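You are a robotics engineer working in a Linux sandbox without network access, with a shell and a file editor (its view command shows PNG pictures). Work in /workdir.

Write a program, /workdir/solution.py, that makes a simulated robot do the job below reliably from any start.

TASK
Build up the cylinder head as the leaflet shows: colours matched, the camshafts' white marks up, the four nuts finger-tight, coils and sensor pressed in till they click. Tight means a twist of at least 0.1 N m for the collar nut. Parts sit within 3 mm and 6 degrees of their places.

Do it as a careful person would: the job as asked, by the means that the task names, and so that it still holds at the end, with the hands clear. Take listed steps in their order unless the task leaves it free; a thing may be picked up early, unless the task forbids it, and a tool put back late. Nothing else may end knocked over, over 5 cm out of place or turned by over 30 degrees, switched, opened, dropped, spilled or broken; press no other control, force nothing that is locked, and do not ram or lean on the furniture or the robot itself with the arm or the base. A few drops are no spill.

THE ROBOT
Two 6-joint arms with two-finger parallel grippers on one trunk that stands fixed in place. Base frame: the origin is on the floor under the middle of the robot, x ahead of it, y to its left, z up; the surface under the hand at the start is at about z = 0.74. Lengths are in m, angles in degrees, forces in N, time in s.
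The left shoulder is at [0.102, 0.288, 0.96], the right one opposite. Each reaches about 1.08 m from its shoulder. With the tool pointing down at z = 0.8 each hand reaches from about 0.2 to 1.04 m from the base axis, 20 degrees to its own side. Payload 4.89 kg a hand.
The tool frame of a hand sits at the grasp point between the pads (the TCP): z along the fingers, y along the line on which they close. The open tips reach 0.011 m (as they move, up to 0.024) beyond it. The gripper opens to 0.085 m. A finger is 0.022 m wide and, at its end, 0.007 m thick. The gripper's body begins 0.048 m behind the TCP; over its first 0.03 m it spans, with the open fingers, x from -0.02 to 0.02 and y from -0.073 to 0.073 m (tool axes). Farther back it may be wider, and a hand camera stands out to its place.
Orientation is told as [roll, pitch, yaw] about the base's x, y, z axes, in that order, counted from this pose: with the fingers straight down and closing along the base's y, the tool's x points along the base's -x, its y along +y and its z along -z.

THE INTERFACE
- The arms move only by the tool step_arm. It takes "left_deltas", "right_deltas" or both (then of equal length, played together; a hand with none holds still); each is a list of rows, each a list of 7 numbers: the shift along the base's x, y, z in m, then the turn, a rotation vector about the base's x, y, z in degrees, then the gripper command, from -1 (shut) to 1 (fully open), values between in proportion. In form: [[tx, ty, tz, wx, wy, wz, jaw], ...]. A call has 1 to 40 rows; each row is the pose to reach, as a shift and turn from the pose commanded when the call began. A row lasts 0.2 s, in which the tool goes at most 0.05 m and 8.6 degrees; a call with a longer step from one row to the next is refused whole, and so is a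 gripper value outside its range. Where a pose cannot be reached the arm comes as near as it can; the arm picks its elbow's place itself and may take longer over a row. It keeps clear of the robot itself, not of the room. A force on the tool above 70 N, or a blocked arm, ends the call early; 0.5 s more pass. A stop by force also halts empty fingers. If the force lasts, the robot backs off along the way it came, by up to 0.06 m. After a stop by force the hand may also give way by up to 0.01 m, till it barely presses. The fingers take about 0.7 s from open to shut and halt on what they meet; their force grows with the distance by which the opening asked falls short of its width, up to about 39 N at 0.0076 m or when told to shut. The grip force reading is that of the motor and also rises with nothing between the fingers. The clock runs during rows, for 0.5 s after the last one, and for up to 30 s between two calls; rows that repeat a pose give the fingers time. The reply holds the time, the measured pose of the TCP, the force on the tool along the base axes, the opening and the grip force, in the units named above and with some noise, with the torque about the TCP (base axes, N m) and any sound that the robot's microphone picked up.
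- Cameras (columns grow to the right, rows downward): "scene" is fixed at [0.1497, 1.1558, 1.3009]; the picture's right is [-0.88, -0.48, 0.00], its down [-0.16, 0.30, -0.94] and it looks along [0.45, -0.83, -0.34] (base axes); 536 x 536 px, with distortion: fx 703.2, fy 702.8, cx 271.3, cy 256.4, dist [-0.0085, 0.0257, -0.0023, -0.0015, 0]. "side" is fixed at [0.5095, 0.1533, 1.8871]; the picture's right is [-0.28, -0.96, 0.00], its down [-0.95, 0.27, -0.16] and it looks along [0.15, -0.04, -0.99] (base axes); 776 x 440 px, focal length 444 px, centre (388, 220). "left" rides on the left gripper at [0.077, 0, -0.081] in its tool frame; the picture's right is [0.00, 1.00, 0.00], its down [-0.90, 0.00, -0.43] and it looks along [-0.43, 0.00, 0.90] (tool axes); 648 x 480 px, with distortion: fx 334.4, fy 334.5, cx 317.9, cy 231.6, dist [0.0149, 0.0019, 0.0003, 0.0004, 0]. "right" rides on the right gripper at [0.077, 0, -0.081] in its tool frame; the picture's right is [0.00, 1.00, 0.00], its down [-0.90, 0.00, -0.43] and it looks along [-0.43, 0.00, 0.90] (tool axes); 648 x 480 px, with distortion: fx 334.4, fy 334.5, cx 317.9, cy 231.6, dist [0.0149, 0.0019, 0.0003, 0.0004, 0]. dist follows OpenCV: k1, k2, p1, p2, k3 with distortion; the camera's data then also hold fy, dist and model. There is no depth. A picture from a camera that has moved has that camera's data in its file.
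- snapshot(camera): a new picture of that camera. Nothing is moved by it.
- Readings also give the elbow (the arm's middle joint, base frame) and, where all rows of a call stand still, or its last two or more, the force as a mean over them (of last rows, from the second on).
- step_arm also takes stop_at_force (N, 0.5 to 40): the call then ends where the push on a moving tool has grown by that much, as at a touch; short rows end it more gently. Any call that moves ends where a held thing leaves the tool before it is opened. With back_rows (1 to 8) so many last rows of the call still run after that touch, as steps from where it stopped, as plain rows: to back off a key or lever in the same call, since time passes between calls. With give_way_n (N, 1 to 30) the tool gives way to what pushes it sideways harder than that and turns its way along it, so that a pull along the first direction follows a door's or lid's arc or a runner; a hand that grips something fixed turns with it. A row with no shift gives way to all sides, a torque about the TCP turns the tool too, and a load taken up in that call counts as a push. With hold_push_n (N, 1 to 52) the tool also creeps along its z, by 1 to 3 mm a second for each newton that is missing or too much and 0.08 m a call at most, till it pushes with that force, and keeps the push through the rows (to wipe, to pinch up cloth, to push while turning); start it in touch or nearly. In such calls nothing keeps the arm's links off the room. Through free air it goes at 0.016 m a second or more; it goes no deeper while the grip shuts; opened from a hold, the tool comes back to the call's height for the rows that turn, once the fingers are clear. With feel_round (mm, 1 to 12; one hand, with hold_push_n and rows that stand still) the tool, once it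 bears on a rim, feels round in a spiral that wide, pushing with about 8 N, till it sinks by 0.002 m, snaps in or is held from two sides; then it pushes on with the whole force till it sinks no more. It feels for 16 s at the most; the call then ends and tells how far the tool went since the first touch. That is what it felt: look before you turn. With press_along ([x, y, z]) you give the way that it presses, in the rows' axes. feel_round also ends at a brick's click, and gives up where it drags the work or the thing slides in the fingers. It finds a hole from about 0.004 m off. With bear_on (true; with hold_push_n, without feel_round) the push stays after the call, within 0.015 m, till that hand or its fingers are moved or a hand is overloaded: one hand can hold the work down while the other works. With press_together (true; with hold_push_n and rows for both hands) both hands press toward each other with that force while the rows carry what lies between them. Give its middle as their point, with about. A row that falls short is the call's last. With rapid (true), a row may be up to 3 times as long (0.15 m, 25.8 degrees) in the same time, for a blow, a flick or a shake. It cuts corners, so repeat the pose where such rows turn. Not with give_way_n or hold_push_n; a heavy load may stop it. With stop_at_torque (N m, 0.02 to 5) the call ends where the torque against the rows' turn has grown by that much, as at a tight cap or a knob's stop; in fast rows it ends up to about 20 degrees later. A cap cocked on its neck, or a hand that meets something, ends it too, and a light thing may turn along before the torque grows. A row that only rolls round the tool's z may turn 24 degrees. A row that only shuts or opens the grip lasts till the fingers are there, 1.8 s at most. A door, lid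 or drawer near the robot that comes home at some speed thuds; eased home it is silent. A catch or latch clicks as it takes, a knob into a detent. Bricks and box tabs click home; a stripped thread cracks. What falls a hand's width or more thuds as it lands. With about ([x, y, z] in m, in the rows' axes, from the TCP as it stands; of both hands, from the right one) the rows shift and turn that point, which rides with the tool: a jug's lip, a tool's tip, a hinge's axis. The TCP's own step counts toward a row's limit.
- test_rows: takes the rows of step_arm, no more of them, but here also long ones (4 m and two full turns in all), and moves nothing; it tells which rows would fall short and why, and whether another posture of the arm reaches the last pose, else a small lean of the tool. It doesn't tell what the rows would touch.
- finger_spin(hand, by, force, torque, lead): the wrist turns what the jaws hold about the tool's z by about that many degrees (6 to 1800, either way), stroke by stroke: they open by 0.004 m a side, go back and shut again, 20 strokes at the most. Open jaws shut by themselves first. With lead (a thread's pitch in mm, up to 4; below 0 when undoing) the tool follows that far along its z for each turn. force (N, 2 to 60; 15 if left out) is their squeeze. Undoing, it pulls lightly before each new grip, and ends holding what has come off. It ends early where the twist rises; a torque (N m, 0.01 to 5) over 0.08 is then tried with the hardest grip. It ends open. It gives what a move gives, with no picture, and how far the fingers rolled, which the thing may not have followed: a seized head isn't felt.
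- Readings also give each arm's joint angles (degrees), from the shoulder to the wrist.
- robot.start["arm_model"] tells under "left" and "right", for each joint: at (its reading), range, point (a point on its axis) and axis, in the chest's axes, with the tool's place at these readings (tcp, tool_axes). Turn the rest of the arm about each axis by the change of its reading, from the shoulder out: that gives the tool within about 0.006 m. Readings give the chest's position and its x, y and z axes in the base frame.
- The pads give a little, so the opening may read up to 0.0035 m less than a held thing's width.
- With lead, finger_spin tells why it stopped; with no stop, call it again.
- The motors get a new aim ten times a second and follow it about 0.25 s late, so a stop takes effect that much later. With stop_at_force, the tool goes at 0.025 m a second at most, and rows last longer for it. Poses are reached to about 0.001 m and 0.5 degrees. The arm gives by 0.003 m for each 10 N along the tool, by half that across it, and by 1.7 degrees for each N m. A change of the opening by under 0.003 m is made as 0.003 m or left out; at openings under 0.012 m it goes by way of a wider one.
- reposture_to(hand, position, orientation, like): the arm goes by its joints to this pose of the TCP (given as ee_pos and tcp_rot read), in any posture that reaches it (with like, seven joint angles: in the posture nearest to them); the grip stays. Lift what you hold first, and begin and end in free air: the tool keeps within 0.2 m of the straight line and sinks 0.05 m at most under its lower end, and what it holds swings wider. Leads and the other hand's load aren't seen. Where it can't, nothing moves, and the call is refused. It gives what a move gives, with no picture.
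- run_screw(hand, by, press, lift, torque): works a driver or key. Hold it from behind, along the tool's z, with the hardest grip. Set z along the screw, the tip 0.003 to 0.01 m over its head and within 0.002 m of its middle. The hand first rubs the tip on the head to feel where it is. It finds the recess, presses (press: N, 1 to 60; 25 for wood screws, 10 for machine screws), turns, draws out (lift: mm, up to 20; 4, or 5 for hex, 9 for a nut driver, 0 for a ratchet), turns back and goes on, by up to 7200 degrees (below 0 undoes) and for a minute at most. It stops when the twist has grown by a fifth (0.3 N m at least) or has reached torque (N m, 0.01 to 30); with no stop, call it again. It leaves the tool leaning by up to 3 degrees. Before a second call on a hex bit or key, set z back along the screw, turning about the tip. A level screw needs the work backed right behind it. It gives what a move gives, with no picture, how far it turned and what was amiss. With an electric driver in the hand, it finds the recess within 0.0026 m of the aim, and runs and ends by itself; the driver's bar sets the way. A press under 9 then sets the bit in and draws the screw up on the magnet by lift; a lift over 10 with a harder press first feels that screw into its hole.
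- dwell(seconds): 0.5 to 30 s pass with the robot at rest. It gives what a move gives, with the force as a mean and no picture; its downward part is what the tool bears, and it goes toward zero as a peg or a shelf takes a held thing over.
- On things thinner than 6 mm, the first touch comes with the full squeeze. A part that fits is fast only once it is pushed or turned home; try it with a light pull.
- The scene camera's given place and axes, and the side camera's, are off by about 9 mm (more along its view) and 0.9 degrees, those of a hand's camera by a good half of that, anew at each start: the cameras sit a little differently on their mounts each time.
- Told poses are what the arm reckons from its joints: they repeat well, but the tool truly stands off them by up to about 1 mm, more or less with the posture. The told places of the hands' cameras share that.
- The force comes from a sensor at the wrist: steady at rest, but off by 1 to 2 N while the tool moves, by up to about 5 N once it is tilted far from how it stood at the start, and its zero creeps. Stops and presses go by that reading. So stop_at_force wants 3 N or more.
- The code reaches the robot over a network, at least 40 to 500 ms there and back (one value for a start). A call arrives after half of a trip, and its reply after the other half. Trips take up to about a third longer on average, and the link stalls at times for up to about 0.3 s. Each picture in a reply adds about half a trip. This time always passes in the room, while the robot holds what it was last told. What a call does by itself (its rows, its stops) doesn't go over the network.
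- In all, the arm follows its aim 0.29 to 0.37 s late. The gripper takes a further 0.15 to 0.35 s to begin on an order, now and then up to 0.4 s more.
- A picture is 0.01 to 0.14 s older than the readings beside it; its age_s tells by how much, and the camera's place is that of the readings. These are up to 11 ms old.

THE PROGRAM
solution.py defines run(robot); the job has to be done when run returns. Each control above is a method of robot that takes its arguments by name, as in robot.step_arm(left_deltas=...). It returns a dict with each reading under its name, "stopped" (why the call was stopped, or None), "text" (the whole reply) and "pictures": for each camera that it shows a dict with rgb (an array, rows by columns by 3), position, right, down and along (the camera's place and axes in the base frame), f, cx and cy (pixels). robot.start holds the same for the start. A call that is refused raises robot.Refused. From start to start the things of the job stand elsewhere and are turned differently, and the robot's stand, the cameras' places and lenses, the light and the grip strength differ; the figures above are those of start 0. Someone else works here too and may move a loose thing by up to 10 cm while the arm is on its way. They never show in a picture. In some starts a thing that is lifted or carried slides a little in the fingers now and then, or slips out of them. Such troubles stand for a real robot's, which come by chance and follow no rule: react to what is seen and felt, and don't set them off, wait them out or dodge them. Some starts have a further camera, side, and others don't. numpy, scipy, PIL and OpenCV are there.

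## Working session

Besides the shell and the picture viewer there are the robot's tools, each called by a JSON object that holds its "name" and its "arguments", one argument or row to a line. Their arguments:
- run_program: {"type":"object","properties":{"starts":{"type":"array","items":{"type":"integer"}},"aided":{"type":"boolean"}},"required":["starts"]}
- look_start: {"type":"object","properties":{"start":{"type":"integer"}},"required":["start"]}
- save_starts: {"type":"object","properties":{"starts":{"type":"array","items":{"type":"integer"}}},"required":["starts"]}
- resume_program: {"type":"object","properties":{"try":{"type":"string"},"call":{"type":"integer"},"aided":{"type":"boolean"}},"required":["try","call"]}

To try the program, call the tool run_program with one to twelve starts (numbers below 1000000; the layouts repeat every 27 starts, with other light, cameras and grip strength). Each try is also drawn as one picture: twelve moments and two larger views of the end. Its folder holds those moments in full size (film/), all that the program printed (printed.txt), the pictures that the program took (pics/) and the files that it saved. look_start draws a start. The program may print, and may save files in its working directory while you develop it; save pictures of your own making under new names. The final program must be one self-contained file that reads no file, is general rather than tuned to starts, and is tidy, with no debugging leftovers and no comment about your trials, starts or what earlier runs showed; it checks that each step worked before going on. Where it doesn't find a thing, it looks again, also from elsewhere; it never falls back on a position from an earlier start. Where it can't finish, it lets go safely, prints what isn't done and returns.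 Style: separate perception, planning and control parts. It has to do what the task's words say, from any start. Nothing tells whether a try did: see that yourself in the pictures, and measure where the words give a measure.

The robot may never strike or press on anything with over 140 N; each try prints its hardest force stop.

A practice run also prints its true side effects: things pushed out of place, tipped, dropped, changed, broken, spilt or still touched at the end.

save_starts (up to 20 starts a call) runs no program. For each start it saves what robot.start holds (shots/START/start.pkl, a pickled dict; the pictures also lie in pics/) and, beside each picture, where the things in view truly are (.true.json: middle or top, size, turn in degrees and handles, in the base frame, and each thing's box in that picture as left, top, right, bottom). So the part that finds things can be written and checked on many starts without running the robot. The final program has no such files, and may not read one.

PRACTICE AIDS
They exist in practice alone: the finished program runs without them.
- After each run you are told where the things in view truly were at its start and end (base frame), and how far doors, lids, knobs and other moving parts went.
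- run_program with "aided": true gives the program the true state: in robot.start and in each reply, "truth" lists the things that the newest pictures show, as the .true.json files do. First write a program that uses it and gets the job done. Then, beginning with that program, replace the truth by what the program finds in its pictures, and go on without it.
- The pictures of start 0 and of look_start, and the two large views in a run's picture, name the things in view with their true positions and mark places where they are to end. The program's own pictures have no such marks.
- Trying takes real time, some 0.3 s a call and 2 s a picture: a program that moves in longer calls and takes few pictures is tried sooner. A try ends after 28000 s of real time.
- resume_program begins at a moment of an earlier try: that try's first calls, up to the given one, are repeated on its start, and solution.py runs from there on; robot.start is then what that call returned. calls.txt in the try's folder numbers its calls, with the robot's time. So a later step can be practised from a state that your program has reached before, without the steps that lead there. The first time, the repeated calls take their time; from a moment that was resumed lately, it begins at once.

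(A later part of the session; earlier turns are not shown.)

```bash
cd /workdir && cat src/30_vision.py src/32_tints.py src/34_head.py
```

```text
# ======================================================================================
# PERCEPTION: pictures, and fitting the parts' outlines to them
# ======================================================================================

class View:
    """A picture with its camera model. The camera's frame has x right, y down and z ahead."""

    def __init__(self, picture, frame=None, gains=(1.0, 1.0, 1.0), screens=()):
        self.told = camera_frame(picture)
        self.frame = self.told if frame is None else frame
        self.focal = np.array([picture["f"], picture.get("fy", picture["f"])], float)
        self.centre = np.array([picture["cx"], picture["cy"]], float)
        self.dist = np.array(picture.get("dist", np.zeros(5)), float)
        self.raw = picture["rgb"]
        self.size = np.array(self.raw.shape[1::-1])
        self.screens = list(screens)
        self.balance(gains)

    def balance(self, gains):
        self.rgb = cv2.GaussianBlur(self.raw.astype(np.float32), (0, 0), 0.6) * np.float32(gains)

    def pixel_size(self, point):
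        return max((point - self.eye) @ self.frame[:3, 2], 0.05) / self.focal[0]

    @property
    def eye(self):
        return self.frame[:3, 3]

    def project(self, points, frame=None):
        frame = self.frame if frame is None else frame
        local = (points - frame[:3, 3]) @ frame[:3, :3]
        depth = np.maximum(local[..., 2], 1e-4)
        flat = local[..., :2] / depth[..., None]
        x, y = np.clip(flat[..., 0], -1.2, 1.2), np.clip(flat[..., 1], -1.2, 1.2)
        k1, k2, p1, p2, k3 = self.dist
        r2 = x * x + y * y
        radial = r2 * (k1 + r2 * (k2 + r2 * k3))
        bend = np.stack([x * radial + 2 * p1 * x * y + p2 * (r2 + 2 * x * x),
                         y * radial + p1 * (r2 + 2 * y * y) + 2 * p2 * x * y], -1)
        return (flat + bend) * self.focal + self.centre

    def rays(self, pixels):
        pixels = np.asarray(pixels, float)
        matrix = np.array([[self.focal[0], 0, self.centre[0]], [0, self.focal[1], self.centre[1]], [0, 0, 1]])
        flat = cv2.undistortPoints(pixels.reshape(-1, 1, 2), matrix, self.dist).reshape(pixels.shape)
        return unit(np.concatenate([flat, np.ones(flat.shape[:-1] + (1,))], -1) @ self.frame[:3, :3].T)

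    def on_level(self, pixels, z):
        """Where the pixels' rays meet the level z."""
        rays = self.rays(pixels)
        return self.eye + rays * ((z - self.eye[2]) / np.minimum(rays[..., 2:], -1e-3))

    def shows(self, points, others=(), border=4):
        """Which points lie in the picture and are not behind the fingers or the other solids."""
        pixels = self.project(points)
        inside = ((pixels > border) & (pixels < self.size - 1 - border)).all(-1)
        return (inside & ((points - self.eye) @ self.frame[:3, 2] > 0.02)
                & ~hidden(self.eye, points, self.screens, 1.0 * MM) & ~hidden(self.eye, points, others))

    def covered(self, solids, grow=0.0):
        """The mask of the pixels that these solids cover."""
        mask = np.zeros(self.size[::-1], np.uint8)
        for solid in solids:
            points = place(inverse(self.frame), solid.corners(grow))
            ahead, behind = points[points[:, 2] >= 0.03], points[points[:, 2] < 0.03]
            steps = behind[None] - ahead[:, None]
            cuts = ahead[:, None] + steps * (0.03 - ahead[:, None, 2:]) / steps[..., 2:]
            if len(ahead):
                pixels = self.project(place(self.frame, np.concatenate([ahead, cuts.reshape(-1, 3)])))
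                cv2.fillConvexPoly(mask, cv2.convexHull(np.int32(np.round(pixels))), 1)
        return mask > 0

    def sample(self, pixels, image=None):
        image = self.rgb if image is None else image
        flat = np.asarray(pixels, np.float32).reshape(-1, 2)
        padded = np.pad(flat, ((0, -len(flat) % 256 + 256), (0, 0))).reshape(-1, 256, 2)
        values = cv2.remap(image, padded, None, cv2.INTER_LINEAR, borderMode=cv2.BORDER_REPLICATE)
        return values.reshape((-1,) + image.shape[2:])[:len(flat)].reshape(pixels.shape[:-1] + image.shape[2:])


def camera_frame(picture):
    axes = np.array([picture["right"], picture["down"], picture["along"]], float).T
    return pose(picture["position"], Rotation.from_matrix(axes).as_matrix())


def outline_points(outlines, eye):
    """Points, tangents, outward directions and cues of a model's outlines, as seen from the eye."""
    pieces = [outline.seen_from(eye) for outline in outlines]
    cues = [np.tile(outline.cue, (len(piece[0]), 1)) for outline, piece in zip(outlines, pieces)]
    return [np.concatenate(column) for column in zip(*pieces)] + [np.concatenate(cues)]


def find_edges(view, points, tangents, outwards, cues, reach):
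    """Searches across an outline for the edge it makes in the picture.

    A cue is the colour direction in which the inside of the outline exceeds the outside, or zero
    for an edge of any kind. Gives the edge pixels, the outline's normals and the edges' contrast.
    """
    pixels = view.project(points)
    along = unit(view.project(points + 1e-4 * tangents) - pixels)
    normals = np.stack([-along[:, 1], along[:, 0]], -1)
    normals *= np.where(dot(normals, view.project(points + 1e-4 * outwards) - pixels) < 0, -1.0, 1.0)[:, None]
    steps = np.arange(-np.ceil(2 * reach) - 3, np.ceil(2 * reach) + 4) / 2
    lines = pixels[:, None] + steps[:, None] * normals[:, None]
    colours = sum(view.sample(lines + side * along[:, None]) for side in (-1.2, 0.0, 1.2)) / 3
    colours = np.sqrt(np.maximum(colours, 0.0) + 10.0)
    drop, steps = colours[:, :-4] - colours[:, 4:], steps[2:-2]
    contrast = np.where(cues.any(1)[:, None], dot(drop, cues[:, None]), np.linalg.norm(drop, axis=-1))
    left, middle, right = contrast[:, :-2], contrast[:, 1:-1], contrast[:, 2:]
    peaks = np.where((middle >= left) & (middle > right), np.maximum(middle, 0.0), 0.0)
    best = np.argmax(np.sqrt(peaks) * np.exp(-0.5 * (steps[1:-1] / max(reach, 1.0)) ** 2), axis=1)
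    left, middle, right, peak = (values[np.arange(len(points)), best] for values in (left, middle, right, peaks))
    offset = steps[1:-1][best] + 0.25 * np.clip((right - left) / np.maximum(2 * middle - left - right, 1e-6), -1, 1)
    return pixels + offset[:, None] * normals, normals, peak


class Match:
    """The edges that one view shows of a model at about the pose T."""

    def __init__(self, view, model, T, reach, others=()):
        eye = place(inverse(T), view.eye)
        points, tangents, outwards, cues = outline_points(model.outlines, eye)
        self.offered = len(points)
        seen = view.shows(place(T, points), others) & ~hidden(eye, points, model.solids, -0.3 * MM)
        self.view, self.points, R = view, points[seen], T[:3, :3]
        self.edges, self.normals, contrast = find_edges(
            view, place(T, self.points), tangents[seen] @ R.T, outwards[seen] @ R.T, cues[seen], reach)
        self.weights = np.clip((contrast - 0.15) / 0.6, 0.0, 1.0)

    def errors(self, T, frame=None):
        return dot(self.view.project(place(T, self.points), frame) - self.edges, self.normals)

    def agreement(self, T, frame=None, within=0.8):
        return np.sum(self.weights * (np.abs(self.errors(T, frame)) < within))


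def robust_solve(errors_of, weights, spread, x, scale, rounds=3):
    """Gauss-Newton steps on pixel errors with outliers; spread is each unknown's prior about zero."""
    prior = np.diag(1.0 / np.asarray(spread, float) ** 2)
    for _ in range(rounds):
        errors = errors_of(x)
        slopes = np.stack([errors_of(x + 0.01 * e) - errors for e in np.eye(len(x))], -1) / 0.01
        trust = weights / (1 + (errors / scale) ** 2) ** 2 / max(scale, 0.7) ** 2
        normal = slopes.T @ (slopes * trust[:, None]) + prior
        x = x - np.linalg.solve(normal, slopes.T @ (trust * errors) + prior @ x)
    return x, np.sqrt(np.diag(np.linalg.inv(normal)))


class Fit:
    """A model's pose, fitted to views. pose_of gives the pose for a vector of unknowns in mm and degrees."""

    def __init__(self, views, model, pose_of, spread, reaches=(5, 3, 2), others=()):
        self.x = np.zeros(len(spread))
        for reach in reaches:
            matches = [Match(view, model, pose_of(self.x), reach, others) for view in views]

            def errors_of(x):
                T = pose_of(x)
                return np.concatenate([match.errors(T) for match in matches])

            weights = np.concatenate([match.weights for match in matches])
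            self.x, self.doubt = robust_solve(errors_of, weights, spread, self.x, 0.45 * reach)
        self.pose = pose_of(self.x)
        self.count = len(weights)
        self.seen = len(weights) / sum(match.offered for match in matches)
        self.support = sum(match.agreement(self.pose) for match in matches)
        self.quality = self.support / max(len(weights), 10)


def hue_and_saturation(rgb):
    hsv = cv2.cvtColor(np.asarray(rgb, np.float32).reshape(-1, 1, 3), cv2.COLOR_RGB2HSV).reshape(rgb.shape)
    return hsv[..., 0], hsv[..., 1] * hsv[..., 2] / (hsv[..., 2] + 12.0)


def disc(diameter):
    size = 2 * int(diameter / 2) + 1
    return cv2.getStructuringElement(cv2.MORPH_ELLIPSE, (size, size))


def tint_masks(rgb, pixel_size):
    """Which pixels have each of the tints by which things are noticed."""
    hue, saturation = hue_and_saturation(cv2.GaussianBlur(rgb, (0, 0), 0.7))
    value = rgb.max(-1)

    def near(middle, width, least):
        return (np.abs(wrap(hue - middle)) < width) & (saturation > least)

    bench = near(160, 32, 0.065) & (saturation < 0.34)
    around = cv2.morphologyEx(value, cv2.MORPH_CLOSE, disc(min(13 * MM / pixel_size, 41)))
    return {"red": near(354, 21, 0.17), "blue": near(220, 20, 0.22), "green": near(135, 24, 0.36),
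            "brass": near(50, 10, 0.3), "wood": near(35, 22, 0.06), "grey": ~bench & (saturation < 0.2),
            "white": (saturation < 0.16) & (value > 0.66 * np.percentile(value, 99)) & ~bench,
            "hole": value < 0.68 * around, "bench": bench}


def blobs(mask, least=6):
    """The pixel lists of a mask's connected regions."""
    count, labels, stats, _ = cv2.connectedComponentsWithStats(mask.astype(np.uint8))
    found = []
    for label in np.flatnonzero(stats[1:, 4] >= least) + 1:
        left, top, width, height = stats[label, :4]
        rows, columns = np.nonzero(labels[top:top + height, left:left + width] == label)
        found.append(np.stack([columns + left, rows + top], -1).astype(float))
    return found


def label_strips(view, hue, level):
    """Middle, direction and length of each strip of this hue that may be one of the head's labels."""
    hues, saturation = hue_and_saturation(view.rgb)
    mask = (np.abs(wrap(hues - hue)) < 22) & (saturation > 0.38)
    pieces = [view.on_level(pixels, level)[:, :2] for pixels in blobs(mask, 12)]
    joined = [np.vstack([a, b]) for i, a in enumerate(pieces) for b in pieces[:i]
              if np.linalg.norm(a.mean(0) - b.mean(0)) < 0.12]
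    strips = []
    for points in pieces + joined:
        middle, (length, width), angle = cv2.minAreaRect(np.float32(points / MM))
        if length < width:
            length, width, angle = width, length, angle + 90
        if 110 < length < 175 and width < 24:
            strips.append((np.r_[middle, level / MM] * MM, angle, length))
    return strips


def level_moves(T):
    """The poses that lie shifted from T and turned about the vertical."""
    return lambda x: pose(T[:3, 3] + x[:3] * MM, turn(EZ, x[3]) @ T[:3, :3])


def find_head(view, level):
    """The head's pose from its blue and red labels, or None. level is about the deck's height."""
    fits = []
    for blue, blue_angle, _ in label_strips(view, 222, level):
        for red, red_angle, _ in label_strips(view, 358, level):
            scale = 2 * LABEL_Y * MM / np.linalg.norm(blue - red)
            yaw = heading(blue - red) - 90
            if 0.8 < scale < 1.25 and all(abs(wrap(2 * (angle - yaw))) < 24 for angle in (blue_angle, red_angle)):
                guess = pose(view.eye + scale * ((blue + red) / 2 - view.eye), turn(EZ, yaw))
                fits.append(Fit([view], HEAD, level_moves(guess), (10, 10, 10, 5), (5, 4, 3, 2)))
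    return max((fit for fit in fits if fit.quality > 0.3), key=lambda fit: fit.support, default=None)


def white_balance(views, head):
    """The colour gains under which the head's deck looks grey."""
    spots = place(head, DECK_SPOTS)
    colours = np.concatenate([view.sample(view.project(spots), view.raw)[view.shows(spots, moved(HEAD.solids, head))]
                              for view in views]).astype(float)
    colours = colours[(colours.max(1) < 245) & (colours.min(1) > 30)]
    if len(colours) < 5:
        return np.ones(3)
    return np.median(colours.mean(1, keepdims=True) / colours, axis=0)


def calibrate(views, mount, head):
    """The camera's true place on the hand and the head's pose, from views of the head out of many directions."""
    seen = []
    for view in views:
        start = find_head(view, head[2, 3])
        start = start.pose if start else head
        fit = Fit([view], HEAD, lambda x: start @ small_move(x), (8, 8, 8, 2, 2, 2), (5, 3, 2))
        if fit.quality > 0.45 and fit.support > 120:
            seen.append(Match(view, HEAD, fit.pose, 2))
    if len(seen) < 4:
        return None
    head_of = level_moves(head)

    def errors_of(x):
        return np.concatenate([match.errors(head_of(x[6:]), match.view.tool @ mount @ small_move(x)) for match in seen])

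    x, weights = np.zeros(10), np.concatenate([match.weights for match in seen])
    for scale in (30.0, 4.0, 1.5, 0.9):
        x, _ = robust_solve(errors_of, weights, (8, 8, 8, 1, 1, 1, 20, 20, 20, 5), x, scale, 2)
    if np.median(np.abs(errors_of(x))) > 0.6:
        return None
    return mount @ small_move(x), head_of(x[6:])
```

```bash
cd /workdir && cat src/36_finding.py src/38_scene.py
```

```text
class Thing:
    """One thing in the scene. A part that has a seat sits in the head."""

    def __init__(self, kind, T, quality=1.0):
        self.kind, self.pose, self.quality, self.seat = kind, T, quality, None

    @property
    def solids(self):
        return moved(self.kind.solids, self.pose)

    @property
    def middle(self):
        return place(self.pose, self.kind.middle)

    def overlaps(self, other):
        if np.linalg.norm(self.middle - other.middle) > self.kind.radius + other.kind.radius:
            return False
        return any(solid.distance(np.array([core.frame[:3, 3] for core in b.solids])).min() < -1.5 * MM
                   for a, b in ((self, other), (other, self)) for solid in a.solids)


def solids_of(things):
    return [solid for thing in things for solid in thing.solids]


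def free_moves(T, centre):
    """The poses that lie shifted from T and turned about a point of the thing, along and about the base's axes."""
    pivot = pose(place(T, centre))
    rest = inverse(pivot) @ T
    return lambda x: pivot @ small_move(x) @ rest


def reaches_for(views, point, slack):
    """Search widths in pixels, narrowing from this slack."""
    first = np.clip(slack / min(view.pixel_size(point) for view in views), 2.0, 16.0)
    return np.geomspace(first, 2.0, 2 + int(np.log(first / 2) / 0.5))


def refit(kind, T, views, others, slack=4 * MM, sway=None):
    """A thing's pose, fitted anew from about T."""
    sway = kind.sway if sway is None else sway
    side = 2 * slack / MM
    spread = (side, side, sway, sway, sway, np.degrees(2 * slack / kind.radius))
    return Fit(views, kind, free_moves(T, kind.middle), spread, reaches_for(views, T[:3, 3], slack), others)


def zone_points(head, step):
    """Points on the bench all over the zone round the head."""
    return place(head, grid(*(np.arange(low + step / 2, high, step) for low, high in ZONE), [-DECK_HEIGHT]) * MM)


class Survey:
    """Finds things on the bench in a set of views. things are those whose places are known."""

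    def __init__(self, views, head, things):
        self.views, self.head, self.level = views, head, head[2, 3] - DECK_HEIGHT * MM
        self.things, self.known, self.tints, self.open = [], moved(HEAD.solids, head), {}, {}
        for view in views:
            self.tints[view] = tint_masks(view.rgb, (view.eye[2] - self.level) / view.focal[0])
            self.open[view] = ~view.covered(view.screens + self.known, 1.5 * MM)
            self.open[view][[0, -1]] = self.open[view][:, [0, -1]] = False
        self.add(things)

    def add(self, things):
        self.things += things
        self.known += solids_of(things)
        for view in self.views:
            self.open[view] &= ~view.covered(solids_of(things), 1.5 * MM)

    def missing(self, kind):
        return kind.count - sum(thing.kind is kind for thing in self.things)

    def complete(self):
        """The known things and all others that the views show."""
        if self.missing(LEAFLET):
            self.find_leaflet()
        candidates = self.tinted_parts()
        self.accept(candidates, 0.5)
        self.accept([thing for thing in candidates if thing.kind in CAMSHAFTS.values()], 0.38)
        for kind in (BLOCK, CRADLE):
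            if self.missing(kind):
                self.find_wooden(kind)
        self.find_left_overs()
        return self.things

    def accept(self, candidates, least):
        """Takes on the best candidates that get in nothing's way."""
        for thing in sorted(candidates, key=lambda thing: -thing.quality):
            if thing.quality > least and self.missing(thing.kind) and not any(map(thing.overlaps, self.things)):
                self.add([thing])

    def seeing(self, point):
        return [view for view in self.views if view.shows(point[None], self.known, -30)[0]]

    def votes(self, tint, points, views):
        """Whether the views show the tint at these points, from -1 to 1; 0 where none shows the point."""
        votes, voters = 0.0, 0.0
        for view in views:
            columns, rows = np.moveaxis(np.clip(view.project(points) + 0.5, 0, view.size - 1).astype(int), -1, 0)
            voters = voters + self.open[view][rows, columns]
            votes = votes + self.open[view][rows, columns] * (2.0 * self.tints[view][tint][rows, columns] - 1)
        return votes / np.maximum(voters, 1)

    def tint_scores(self, kind, poses, views):
        """How well the tints at a kind's spots agree with each of these poses, from -1 to 1."""
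        total = sum(weight * self.votes(tint, place(poses, points), views).mean(1) for tint, points, weight in kind.spots)
        return total / sum(abs(weight) for _, _, weight in kind.spots)

    def in_zone(self, points):
        local = place(inverse(self.head), points)[..., :2] / MM
        return ((local > ZONE[:, 0]) & (local < ZONE[:, 1])).all(-1)

    def sweep(self, kind, places, yaws):
        """Finds a large thing by trying it at all these places and headings."""
        poses = pose(places[:, None], turn(EZ, yaws)[None]).reshape(-1, 4, 4)
        scores = np.concatenate([self.tint_scores(kind, batch, self.views)
                                 for batch in np.array_split(poses, len(poses) // 2000 + 1)])

        def fitted(T):
            fit = refit(kind, T, self.views, self.known, 8 * MM)
            return Thing(kind, fit.pose, fit.quality * self.tint_scores(kind, fit.pose[None], self.views)[0])

        found = []
        while len(found) < 5 and scores.max() > 0.25:
            best = poses[np.argmax(scores)]
            scores[(np.linalg.norm(poses[:, :3, 3] - best[:3, 3], axis=1) < 0.03 * (1 + len(found)))] = -1
            found.append(fitted(best))
        if found:
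            best = max(found, key=lambda thing: thing.quality)
            found += [fitted(best.pose @ pose(0.015 * way)) for way in (EX, -EX, EY, -EY)]
            self.add([thing for thing in [max(found, key=lambda thing: thing.quality)] if thing.quality > 0.22])

    def find_leaflet(self):
        places = place(self.head, grid(range(-210, 211, 14), range(100, 440, 12), [-DECK_HEIGHT]) * MM)
        self.sweep(LEAFLET, places, heading(self.head[:3, 0]) + np.arange(-28, 29, 4.0))

    def find_wooden(self, kind):
        places = zone_points(self.head, 11)
        near = places[:, None] + grid([-22, 0, 22], [-22, 0, 22], [kind.mark[2] / MM]) * MM
        places = places[self.votes("wood", near, self.views).mean(1) > -0.4]
        if len(places):
            self.sweep(kind, places, np.arange(0, 180, 7.5))

    def seeds(self, view, mask, least, most):
        """The middles of the mask's blobs that measure between these areas in square mm."""
        size = (view.eye[2] - self.level) / view.focal[0]
        mask = cv2.morphologyEx(np.uint8(mask & self.open[view]), cv2.MORPH_CLOSE, disc(6 * MM / size))
        found = []
        for pixels in blobs(mask, 4):
            area = len(pixels) * (view.pixel_size(view.on_level(pixels.mean(0), self.level)) / MM) ** 2
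            if least < area < most:
                found.append(pixels.mean(0))
        return found

    def guesses(self, kind, view, pixel, mark, rests):
        """The likeliest poses of a thing whose mark shows at this pixel."""
        for rest in rests:
            height = place(rest, mark)[2]
            point = view.on_level(pixel, self.level + height)
            if not self.in_zone(point):
                continue
            yaws = np.arange(0.0, 360.0, 4.0)
            poses = pose(point, turn(EZ, yaws)) @ pose(R=rest[:3, :3]) @ pose(-mark)
            if abs(rest[2, 2]) > 0.9 and kind is not BRIDGE:
                yield from poses[[0, 7]] if kind is NUT else poses[:1]
            elif not kind.spots:
                yield from poses[::10]
            else:
                scores = self.tint_scores(kind, poses, [view])
                scores = (np.roll(scores, 1) + 2 * scores + np.roll(scores, -1)) / 4
                peaks = np.flatnonzero((scores >= np.roll(scores, 1)) & (scores > np.roll(scores, -1))
                                       & (scores > max(scores.max() - 0.4, 0.25)))
                yield from poses[peaks[np.argsort(-scores[peaks])[:3]]]

    def attempt(self, kind, view, pixel, mark, rests):
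        """The best fits of a kind to a blob, checked in all views."""
        fits = [refit(kind, T, [view], self.known) for T in self.guesses(kind, view, pixel, mark, rests)]
        fits = sorted((fit for fit in fits if fit.quality > 0.3 and fit.count > 15), key=lambda fit: -fit.support)[:3]
        fits = [refit(kind, fit.pose, [view] + [v for v in self.seeing(place(fit.pose, kind.middle)) if v is not view],
                      self.known, max(3, kind.sway) * MM) for fit in fits]
        return [Thing(kind, fit.pose, fit.support / (fit.count + 10)) for fit in fits]

    def tinted_parts(self):
        """Candidates for the missing parts, resting as usual, at the blobs of their tints."""
        candidates = []
        for view in self.views:
            for tint, least, most in SEED_AREAS:
                kinds = [kind for kind in PARTS if kind.tint == tint and self.missing(kind)]
                for pixel in self.seeds(view, self.tints[view][tint], least, most) if kinds else ():
                    sure = solids_of(thing for thing in candidates if thing.quality > 0.62)
                    if not hidden(view.eye, view.on_level(pixel, self.level)[None], sure).any():
                        candidates += [thing for kind in kinds
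                                       for thing in self.attempt(kind, view, pixel, kind.mark, kind.rests[:kind.usual])]
        return candidates

    def find_left_overs(self):
        """Tries the missing parts, resting in any way, on whatever else is not bench."""
        for view in self.views:
            left_over = cv2.morphologyEx(np.uint8(~self.tints[view]["bench"] & self.open[view]), cv2.MORPH_OPEN, disc(3))
            for pixel in self.seeds(view, left_over > 0, 60, 4500):
                self.accept([thing for kind in PARTS if self.missing(kind) and kind.radius < 0.08
                             for thing in self.attempt(kind, view, pixel, kind.middle, kind.rests)], 0.58)

    def bench(self):
        """The outline of what the views show of the bench within the zone."""
        points = zone_points(self.head, 10)
        near = points[:, None] + grid([-4, 4], [-4, 4], [0]) * MM
        green = (self.votes("bench", near, self.views) > 0.5).all(1).reshape(-1, round(np.ptp(ZONE[0]) / 10))
        green = cv2.morphologyEx(np.uint8(green), cv2.MORPH_OPEN, np.ones((3, 3), np.uint8))
        return cv2.convexHull(np.float32(points[green.ravel() > 0, :2]))


SEED_AREAS = (("blue", 30, 900), ("red", 30, 900), ("green", 60, 900), ("brass", 15, 500), ("hole", 12, 130))


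class Scene:
    """What is known of the bench: the head's pose and all things."""

    def __init__(self, head):
        self.head, self.things, self.bench = head, [], None

    @property
    def level(self):
        return self.head[2, 3] - DECK_HEIGHT * MM

    def solids(self, *without):
        return moved(HEAD.solids, self.head) + solids_of(thing for thing in self.things if thing not in without)

    def obstacles(self, *without):
        """The solids, the bench, and walls round the zone, since nothing is known of what lies beyond."""
        (left, right), (_, back), height = ZONE[0], ZONE[1], (-400, 215)
        bounds = [box((-2000, 2000), (-2000, 2000), (-400, -DECK_HEIGHT)), box((-2000, 2000), (back, 2000), height),
                  box((-2000, left), (-200, back), height), box((right, 2000), (-200, back), height)]
        return moved(bounds, self.head) + self.solids(*without)

    def loose(self, kind):
        return [thing for thing in self.things if thing.kind is kind and thing.seat is None]

    def missing(self, kind):
        return kind.count - sum(thing.kind is kind for thing in self.things)

    def search(self, views):
        """Adds the missing things that the views show."""
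        survey = Survey(views, self.head, self.things)
        self.things = survey.complete()
        if self.bench is None:
            self.bench = survey.bench()

    def track(self, thing, views, slack=4 * MM):
        """Fits a thing anew. Tells whether it is still about where it was."""
        others = self.solids(thing)
        fit = refit(thing.kind, thing.pose, views, others, slack)
        if fit.support < 12 or fit.quality < 0.45:
            return False
        thing.pose = fit.pose
        if thing.kind in CAMSHAFTS.values():
            thing.pose = with_marks(thing.kind, thing.pose, views, others)
        return True

    def head_in(self, view, others):
        """The head's pose as this view has it, which also takes out the arm's own errors; or None."""
        fit = Fit([view], HEAD, free_moves(self.head, np.zeros(3)), (2, 2, 0.5, 0.15, 0.15, 0.3), (4, 3, 2), others)
        return fit.pose if fit.support > 50 and fit.quality > 0.4 else None

    def free_spots(self, margin):
        """Points on the bench that lie at least this far from its edges and from everything on it."""
        points = zone_points(self.head, 20)
        points = points[[cv2.pointPolygonTest(self.bench, tuple(point[:2]), True) > margin for point in points]]
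        room = np.min([solid.distance(points + 0.01 * EZ) for solid in self.solids()], axis=0)
        return points[room > margin]


def with_marks(kind, T, views, others):
    """A camshaft's pose, rolled about its axis to where its white marks show."""
    rolls = np.arange(-180.0, 180.0, 3.0)
    poses = T @ pose(R=turn(EZ, rolls))
    along = grid([9.6], [0], range(-10, 11, 4)) * MM
    scores, counts = np.zeros(len(rolls)), np.zeros(len(rolls))
    for view in views:
        points = place(poses, along)
        shown = view.shows(points, others) & (dot(unit(view.eye - points), poses[:, None, :3, 0]) > 0.3)
        colours = view.sample(view.project(points))
        scores += np.sum(shown * colours.min(-1) / (colours.max(-1) + 10), axis=1)
        counts += shown.sum(1)
    whiteness = np.where(counts > 2, scores / np.maximum(counts, 1), 0.0)
    whiteness = np.mean([np.roll(whiteness, shift) for shift in range(-3, 4)], axis=0)
    if whiteness.max() < 0.62:
        return poses[np.argmin(np.mean([np.roll(counts, shift) for shift in range(-25, 26)], axis=0))] if counts.any() else T
    start, marks = poses[np.argmax(whiteness)], Model(kind.solids, kind.marks)
    return Fit(views, marks, lambda x: start @ pose(R=turn(EZ, x[0])), (10,), (3, 2), others).pose


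def held_pose(kind, hold, view, others):
    """The tool's pose in the frame of the part that it holds, fitted from about hold; and the fit."""
    pads = pose((fingertip(0.025) - 6 * MM) * EZ)
    fit = Fit([view], kind, lambda x: view.tool @ pads @ small_move(x) @ inverse(pads) @ inverse(hold),
              (1.0, 0.3, 0.8, 0.4, 2.0, 0.4), (6, 4, 3, 2), others)
    return inverse(fit.pose) @ view.tool, fit
```

```bash
cd /workdir && cat src/50_kinematics.py src/52_collision.py src/54_views.py
```

```text
class Kinematics:
    """Closed-form inverse kinematics of one arm, with the elbow up."""

    JOINTS = [0, 1, 3, 4, 5, 6]

    def __init__(self, start, side):
        model = start["arm_model"][side]
        chest = pose(start["chest position"], np.array(start["chest axes"]).T)
        points = place(chest, np.array(model["point"])[self.JOINTS])
        axes = np.array(model["axis"])[self.JOINTS] @ chest[:3, :3].T
        tool = chest @ pose(model["tcp"], np.array(model["tool_axes"]).T)
        across, along_tool = axes[1], tool[:3, 2]
        flat = points - np.outer(points @ across, across)
        self.shoulder = points[0]
        self.limits = np.array(model["range"])[self.JOINTS]
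        self.upper = np.linalg.norm(flat[2] - flat[1])
        self.fore = np.linalg.norm(flat[3] - flat[2])
        self.tool_length = (tool[:3, 3] - points[4]) @ along_tool
        wrist = tool[:3, 3] - self.tool_length * along_tool
        self.offset = (wrist - self.shoulder) @ across
        self.wrist_link = np.linalg.norm(wrist - points[4])
        self.branch = np.sign(np.cross(along_tool, across) @ (wrist - points[4]))
        self.signs = np.sign([axes[0][2], 1.0, axes[2] @ across, axes[3] @ across,
                              axes[4] @ (wrist - points[4]), axes[5] @ along_tool])
        self.zero = np.array(model["at"])[self.JOINTS] - self.signs * self._angles(tool)[0]

    def _angles(self, T):
        along_tool = T[..., :3, 2]
        wrist = T[..., :3, 3] - self.tool_length * along_tool
        out = wrist - self.shoulder
        radius = np.maximum(np.hypot(out[..., 0], out[..., 1]), abs(self.offset) + MM)
        azimuth = np.arctan2(out[..., 1], out[..., 0]) - np.arcsin(self.offset / radius)
        ahead = np.stack([np.cos(azimuth), np.sin(azimuth), 0 * azimuth], -1)
        across = np.cross(EZ, ahead)
        link = self.branch * unit(np.cross(along_tool, across))
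        end = out - self.wrist_link * link
        x, z = dot(end, ahead), end[..., 2]
        span = np.hypot(x, z)
        bend = np.arccos(np.clip((span ** 2 - self.upper ** 2 - self.fore ** 2) / (2 * self.upper * self.fore), -1, 1))
        upper = np.arctan2(x, z) - np.arctan2(self.fore * np.sin(bend), self.upper + self.fore * np.cos(bend))
        link_pitch = np.arctan2(-link[..., 2], dot(link, ahead)) + np.pi / 2
        angles = np.stack([np.degrees(azimuth), np.degrees(upper), np.degrees(bend), np.degrees(link_pitch - upper - bend),
                           signed_angle(across, along_tool, link), signed_angle(link, T[..., :3, 0], along_tool)], -1)
        elbow = self.shoulder + self.upper * (np.sin(upper)[..., None] * ahead + np.cos(upper)[..., None] * EZ)
        fore_end = self.shoulder + x[..., None] * ahead + z[..., None] * EZ
        return angles, self.upper + self.fore - span, np.stack([elbow, fore_end, self.shoulder + end, wrist], -2)

    def solve(self, T):
        """Joint angles, the reach to spare, and the points elbow, forearm's end, first and second wrist."""
        angles, spare, points = self._angles(T)
        joints = self.zero + self.signs * angles
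        joints[..., 5] = wrap(joints[..., 5])
        return joints, spare, points


class Body:
    """Clusters of surface points that ride with the tool, each with the gap it wants to keep."""

    CLUSTER = 16

    def __init__(self, groups):
        clusters, gaps = [], []
        for solids, step, gap in groups:
            pending = [solid.skin(step) for solid in solids]
            while pending:
                points = pending.pop()
                if len(points) > self.CLUSTER:
                    order = np.argsort(points[:, np.argmax(np.ptp(points, axis=0))], kind="stable")
                    pending += np.array_split(points[order], 2)
                else:
                    clusters.append(np.resize(points, (self.CLUSTER, 3)))
                    gaps.append(gap)
        self.points, self.gaps = np.array(clusters), np.array(gaps)
        self.centres = self.points.mean(1)
        self.radii = np.linalg.norm(self.points - self.centres[:, None], axis=-1).max(1)

    def clearance(self, poses, obstacles, cap=8 * MM):
        """For each tool pose, the room left beyond the wanted gaps, told up to cap."""
        result = np.full(len(poses), cap)
        centres = place(poses, self.centres)
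        margins = self.radii + self.gaps + cap
        for obstacle, near in neighbours(centres, margins, obstacles):
            rows, clusters = np.nonzero((obstacle.distance(centres[:, near]) < margins[near]) & (result > -5 * MM)[:, None])
            distances = obstacle.distance(place(poses[rows], self.points[near[clusters]]))
            np.minimum.at(result, rows, distances.min(-1, initial=1.0) - self.gaps[near[clusters]])
        return result


def neighbours(tracks, margins, obstacles):
    """Each obstacle that may come within the margins of some tracks (poses x tracks x 3), with those tracks."""
    low, high = tracks.min(0, initial=9.0) - margins[:, None], tracks.max(0, initial=-9.0) + margins[:, None]
    bounds = np.array([obstacle.bounds for obstacle in obstacles]).reshape(-1, 2, 3)
    near = ((bounds[:, None, 0] < high) & (bounds[:, None, 1] > low)).all(-1)
    return [(obstacles[i], np.flatnonzero(near[i])) for i in np.flatnonzero(near.any(1))]


@lru_cache(maxsize=64)
def hand_body(opening, load=(), load_gap=0.0):
    tips, links, body = hand_solids(opening)
    return Body([(tips, 4.5 * MM, 0.8 * MM), (links, 8 * MM, 2.5 * MM), (body, 11 * MM, 5 * MM),
                 (load, 7 * MM, load_gap)])


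def lean_and_spin(R):
    """A tool orientation as its lean from straight down (a rotation vector) and its spin about the vertical."""
    lean = swing(-EZ, R[:3, 2])
    return turn_vector(lean), heading((lean.T @ R[:3, :3] @ TOOL_DOWN)[:, 0])


def tool_rotation(lean, spin):
    return Rotation.from_rotvec(lean, degrees=True).as_matrix() @ turn(EZ, spin) @ TOOL_DOWN


def glide(A, B, long_way=False, step=0.04, turn_step=7.0):
    """Poses from A (left out) to B along a straight line, starting and ending gently."""
    (lean_a, spin_a), (lean_b, spin_b) = lean_and_spin(A), lean_and_spin(B)
    spin = wrap(spin_b - spin_a)
    spin -= 360.0 * np.sign(spin) * long_way
    rows = max(np.linalg.norm(B[:3, 3] - A[:3, 3]) / step,
               np.hypot(np.linalg.norm(lean_b - lean_a), 1.15 * spin) / turn_step)
    speeds = np.ones(1) if rows < 0.3 else np.r_[0.5, np.ones(int(np.ceil(rows)) - 1), 0.5]
    share = np.cumsum(speeds)[:, None] / speeds.sum()
    return pose(A[:3, 3] + share * (B[:3, 3] - A[:3, 3]),
                tool_rotation(lean_a + share * (lean_b - lean_a), spin_a + share[:, 0] * spin))


class Planner:
    """Finds poses and ways that one arm can take among the obstacles."""

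    WRIST_RADIUS = 0.075

    def __init__(self, kinematics):
        self.kinematics = kinematics

    def reaches(self, poses, spare=6 * MM):
        joints, left, _ = self.kinematics.solve(poses)
        limits = self.kinematics.limits
        inside = ((joints > limits[:, 0] + 4) & (joints < limits[:, 1] - 4)).all(-1)
        return inside & (left > spare) & (left < 0.5) & (np.abs(joints[..., 4] - 90) < 66)

    def clearance(self, poses, body, obstacles, cap=8 * MM):
        """Room round the hand, its load and the wrist at each pose."""
        joints = self.kinematics.solve(poses)[2]
        links = np.concatenate([joints, (joints[:, 1:] + joints[:, :-1]) / 2], axis=1)
        result = body.clearance(poses, obstacles, cap)
        for obstacle, near in neighbours(links, np.full(links.shape[1], self.WRIST_RADIUS + cap), obstacles):
            result = np.minimum(result, obstacle.distance(links[:, near]).min(-1) - self.WRIST_RADIUS)
        return result

    def drawn_in(self, poses, spare=12 * MM):
        """The poses, drawn towards the shoulder where they lie out of reach."""
        for _ in range(3):
            lack = np.maximum(spare - self.kinematics.solve(poses)[1], 0.0)
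            inward = unit((self.kinematics.shoulder - poses[..., :3, 3]) * [1, 1, 0])
            poses = shifted(poses, 1.1 * lack[..., None] * inward)
        return poses

    def leg(self, A, B):
        """A straight way from A to B on which the wrist turns the way that its stop allows, or None."""
        spare = min(12 * MM, *self.kinematics.solve(np.array([A, B]))[1])
        for long_way in (False, True):
            poses = self.drawn_in(glide(A, B, long_way), spare)
            joints = self.kinematics.solve(np.concatenate([A[None], poses]))[0]
            if np.abs(np.diff(joints, axis=0)).max() < 60 and np.abs(joints[:, 5]).max() < 174.5:
                return poses
        return None

    def way(self, A, B, body, obstacles):
        """The lowest way from A to B that keeps well clear, going up, across and down if need be; or None."""
        ends = self.clearance(np.array([A, B]), body, obstacles, 0.02)
        low = min(A[2, 3], B[2, 3])
        for height in (None, *np.arange(max(A[2, 3], B[2, 3]), low + 0.4, 0.035)):
            stops = [A, B]
            if height is not None:
                stops[1:1] = [self.drawn_in(shifted(T, (height - T[2, 3]) * EZ)) for T in (A, B) if height > T[2, 3] + MM]
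            legs = [self.leg(a, b) for a, b in zip(stops, stops[1:])]
            if any(leg is None for leg in legs):
                continue
            poses = np.concatenate(legs)
            checked = halved(halved(np.concatenate([A[None], poses])))
            gone = np.linalg.norm(checked[:, None, :3, 3] - np.array([A[:3, 3], B[:3, 3]]), axis=-1)
            wanted = np.minimum(np.min(ends - 1.5 * MM + np.maximum(gone - 0.04, 0) / 6, axis=1), 0.012)
            if (self.clearance(checked, body, obstacles, 0.02) >= wanted).all():
                return poses
        return None


def halved(poses):
    """A way with a further pose in the middle of each step."""
    middles = (poses[1:] + poses[:-1]) / 2
    middles[:, :3, :3] = Rotation.from_matrix(middles[:, :3, :3]).as_matrix()
    result = np.empty((2 * len(poses) - 1, 4, 4))
    result[::2], result[1::2] = poses, middles
    return result


def orientations(leans, spin_step=20):
    """Tool orientations with each of these leans, in eight directions, and with spins all round."""
    vectors = [lean * turn(EZ, way) @ EX for lean in leans for way in range(0, 360, 45 if lean else 360)]
    spins = np.arange(-180.0, 180.0, spin_step)
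    return tool_rotation(np.repeat(vectors, len(spins), axis=0), np.tile(spins, len(vectors)))


VIEW_TURNS = orientations((0, 14, 28, 42))
VIEW_AIM = unit([0.0, -0.12, 1.0])


def best_view(arm, target, distances, obstacles, slant=10.0, wrist=None, avoid=()):
    """The tool pose from which the arm's camera best sees the target, and its cost; or None.

    slant is the wanted angle of the view from the vertical, wrist the wanted angle of the last
    joint, and avoid lists camera places that the view should differ from.
    """
    turns = np.tile(VIEW_TURNS, (len(distances), 1, 1))
    distance = np.repeat(distances, len(VIEW_TURNS))
    sight = turns @ arm.mount[:3, :3] @ VIEW_AIM
    eyes = target - sight * distance[:, None]
    poses = pose(eyes - turns @ arm.mount[:3, 3], turns)
    wrists = arm.kinematics.solve(poses)[0][:, 5]
    wanted = arm.wrist if wrist is None else wrist
    cost = (np.abs(angle_between(sight, -EZ) - slant) / 10 + angle_between(turns[:, :, 2], -EZ) / 40
            + np.abs(wrists - wanted) / (120 if wrist is None else 15) + np.abs(distance - distances[0]) / 0.04)
    for eye in avoid:
        cost += np.maximum(30 - angle_between(sight, target - eye), 0) / 4
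    order = np.argsort(cost)
    order = order[arm.planner.reaches(poses[order], 15 * MM)]
    body = arm.body()
    for batch in np.array_split(order, len(order) // 40 + 1):
        for i in batch[arm.planner.clearance(poses[batch], body, obstacles, 0.02) > 0.012] if len(batch) else ():
            if not hidden(eyes[i], (target - 0.02 * sight[i])[None], [s for s in obstacles if s.distance(target) > 0]).any():
                return poses[i], cost[i]
    return None
```

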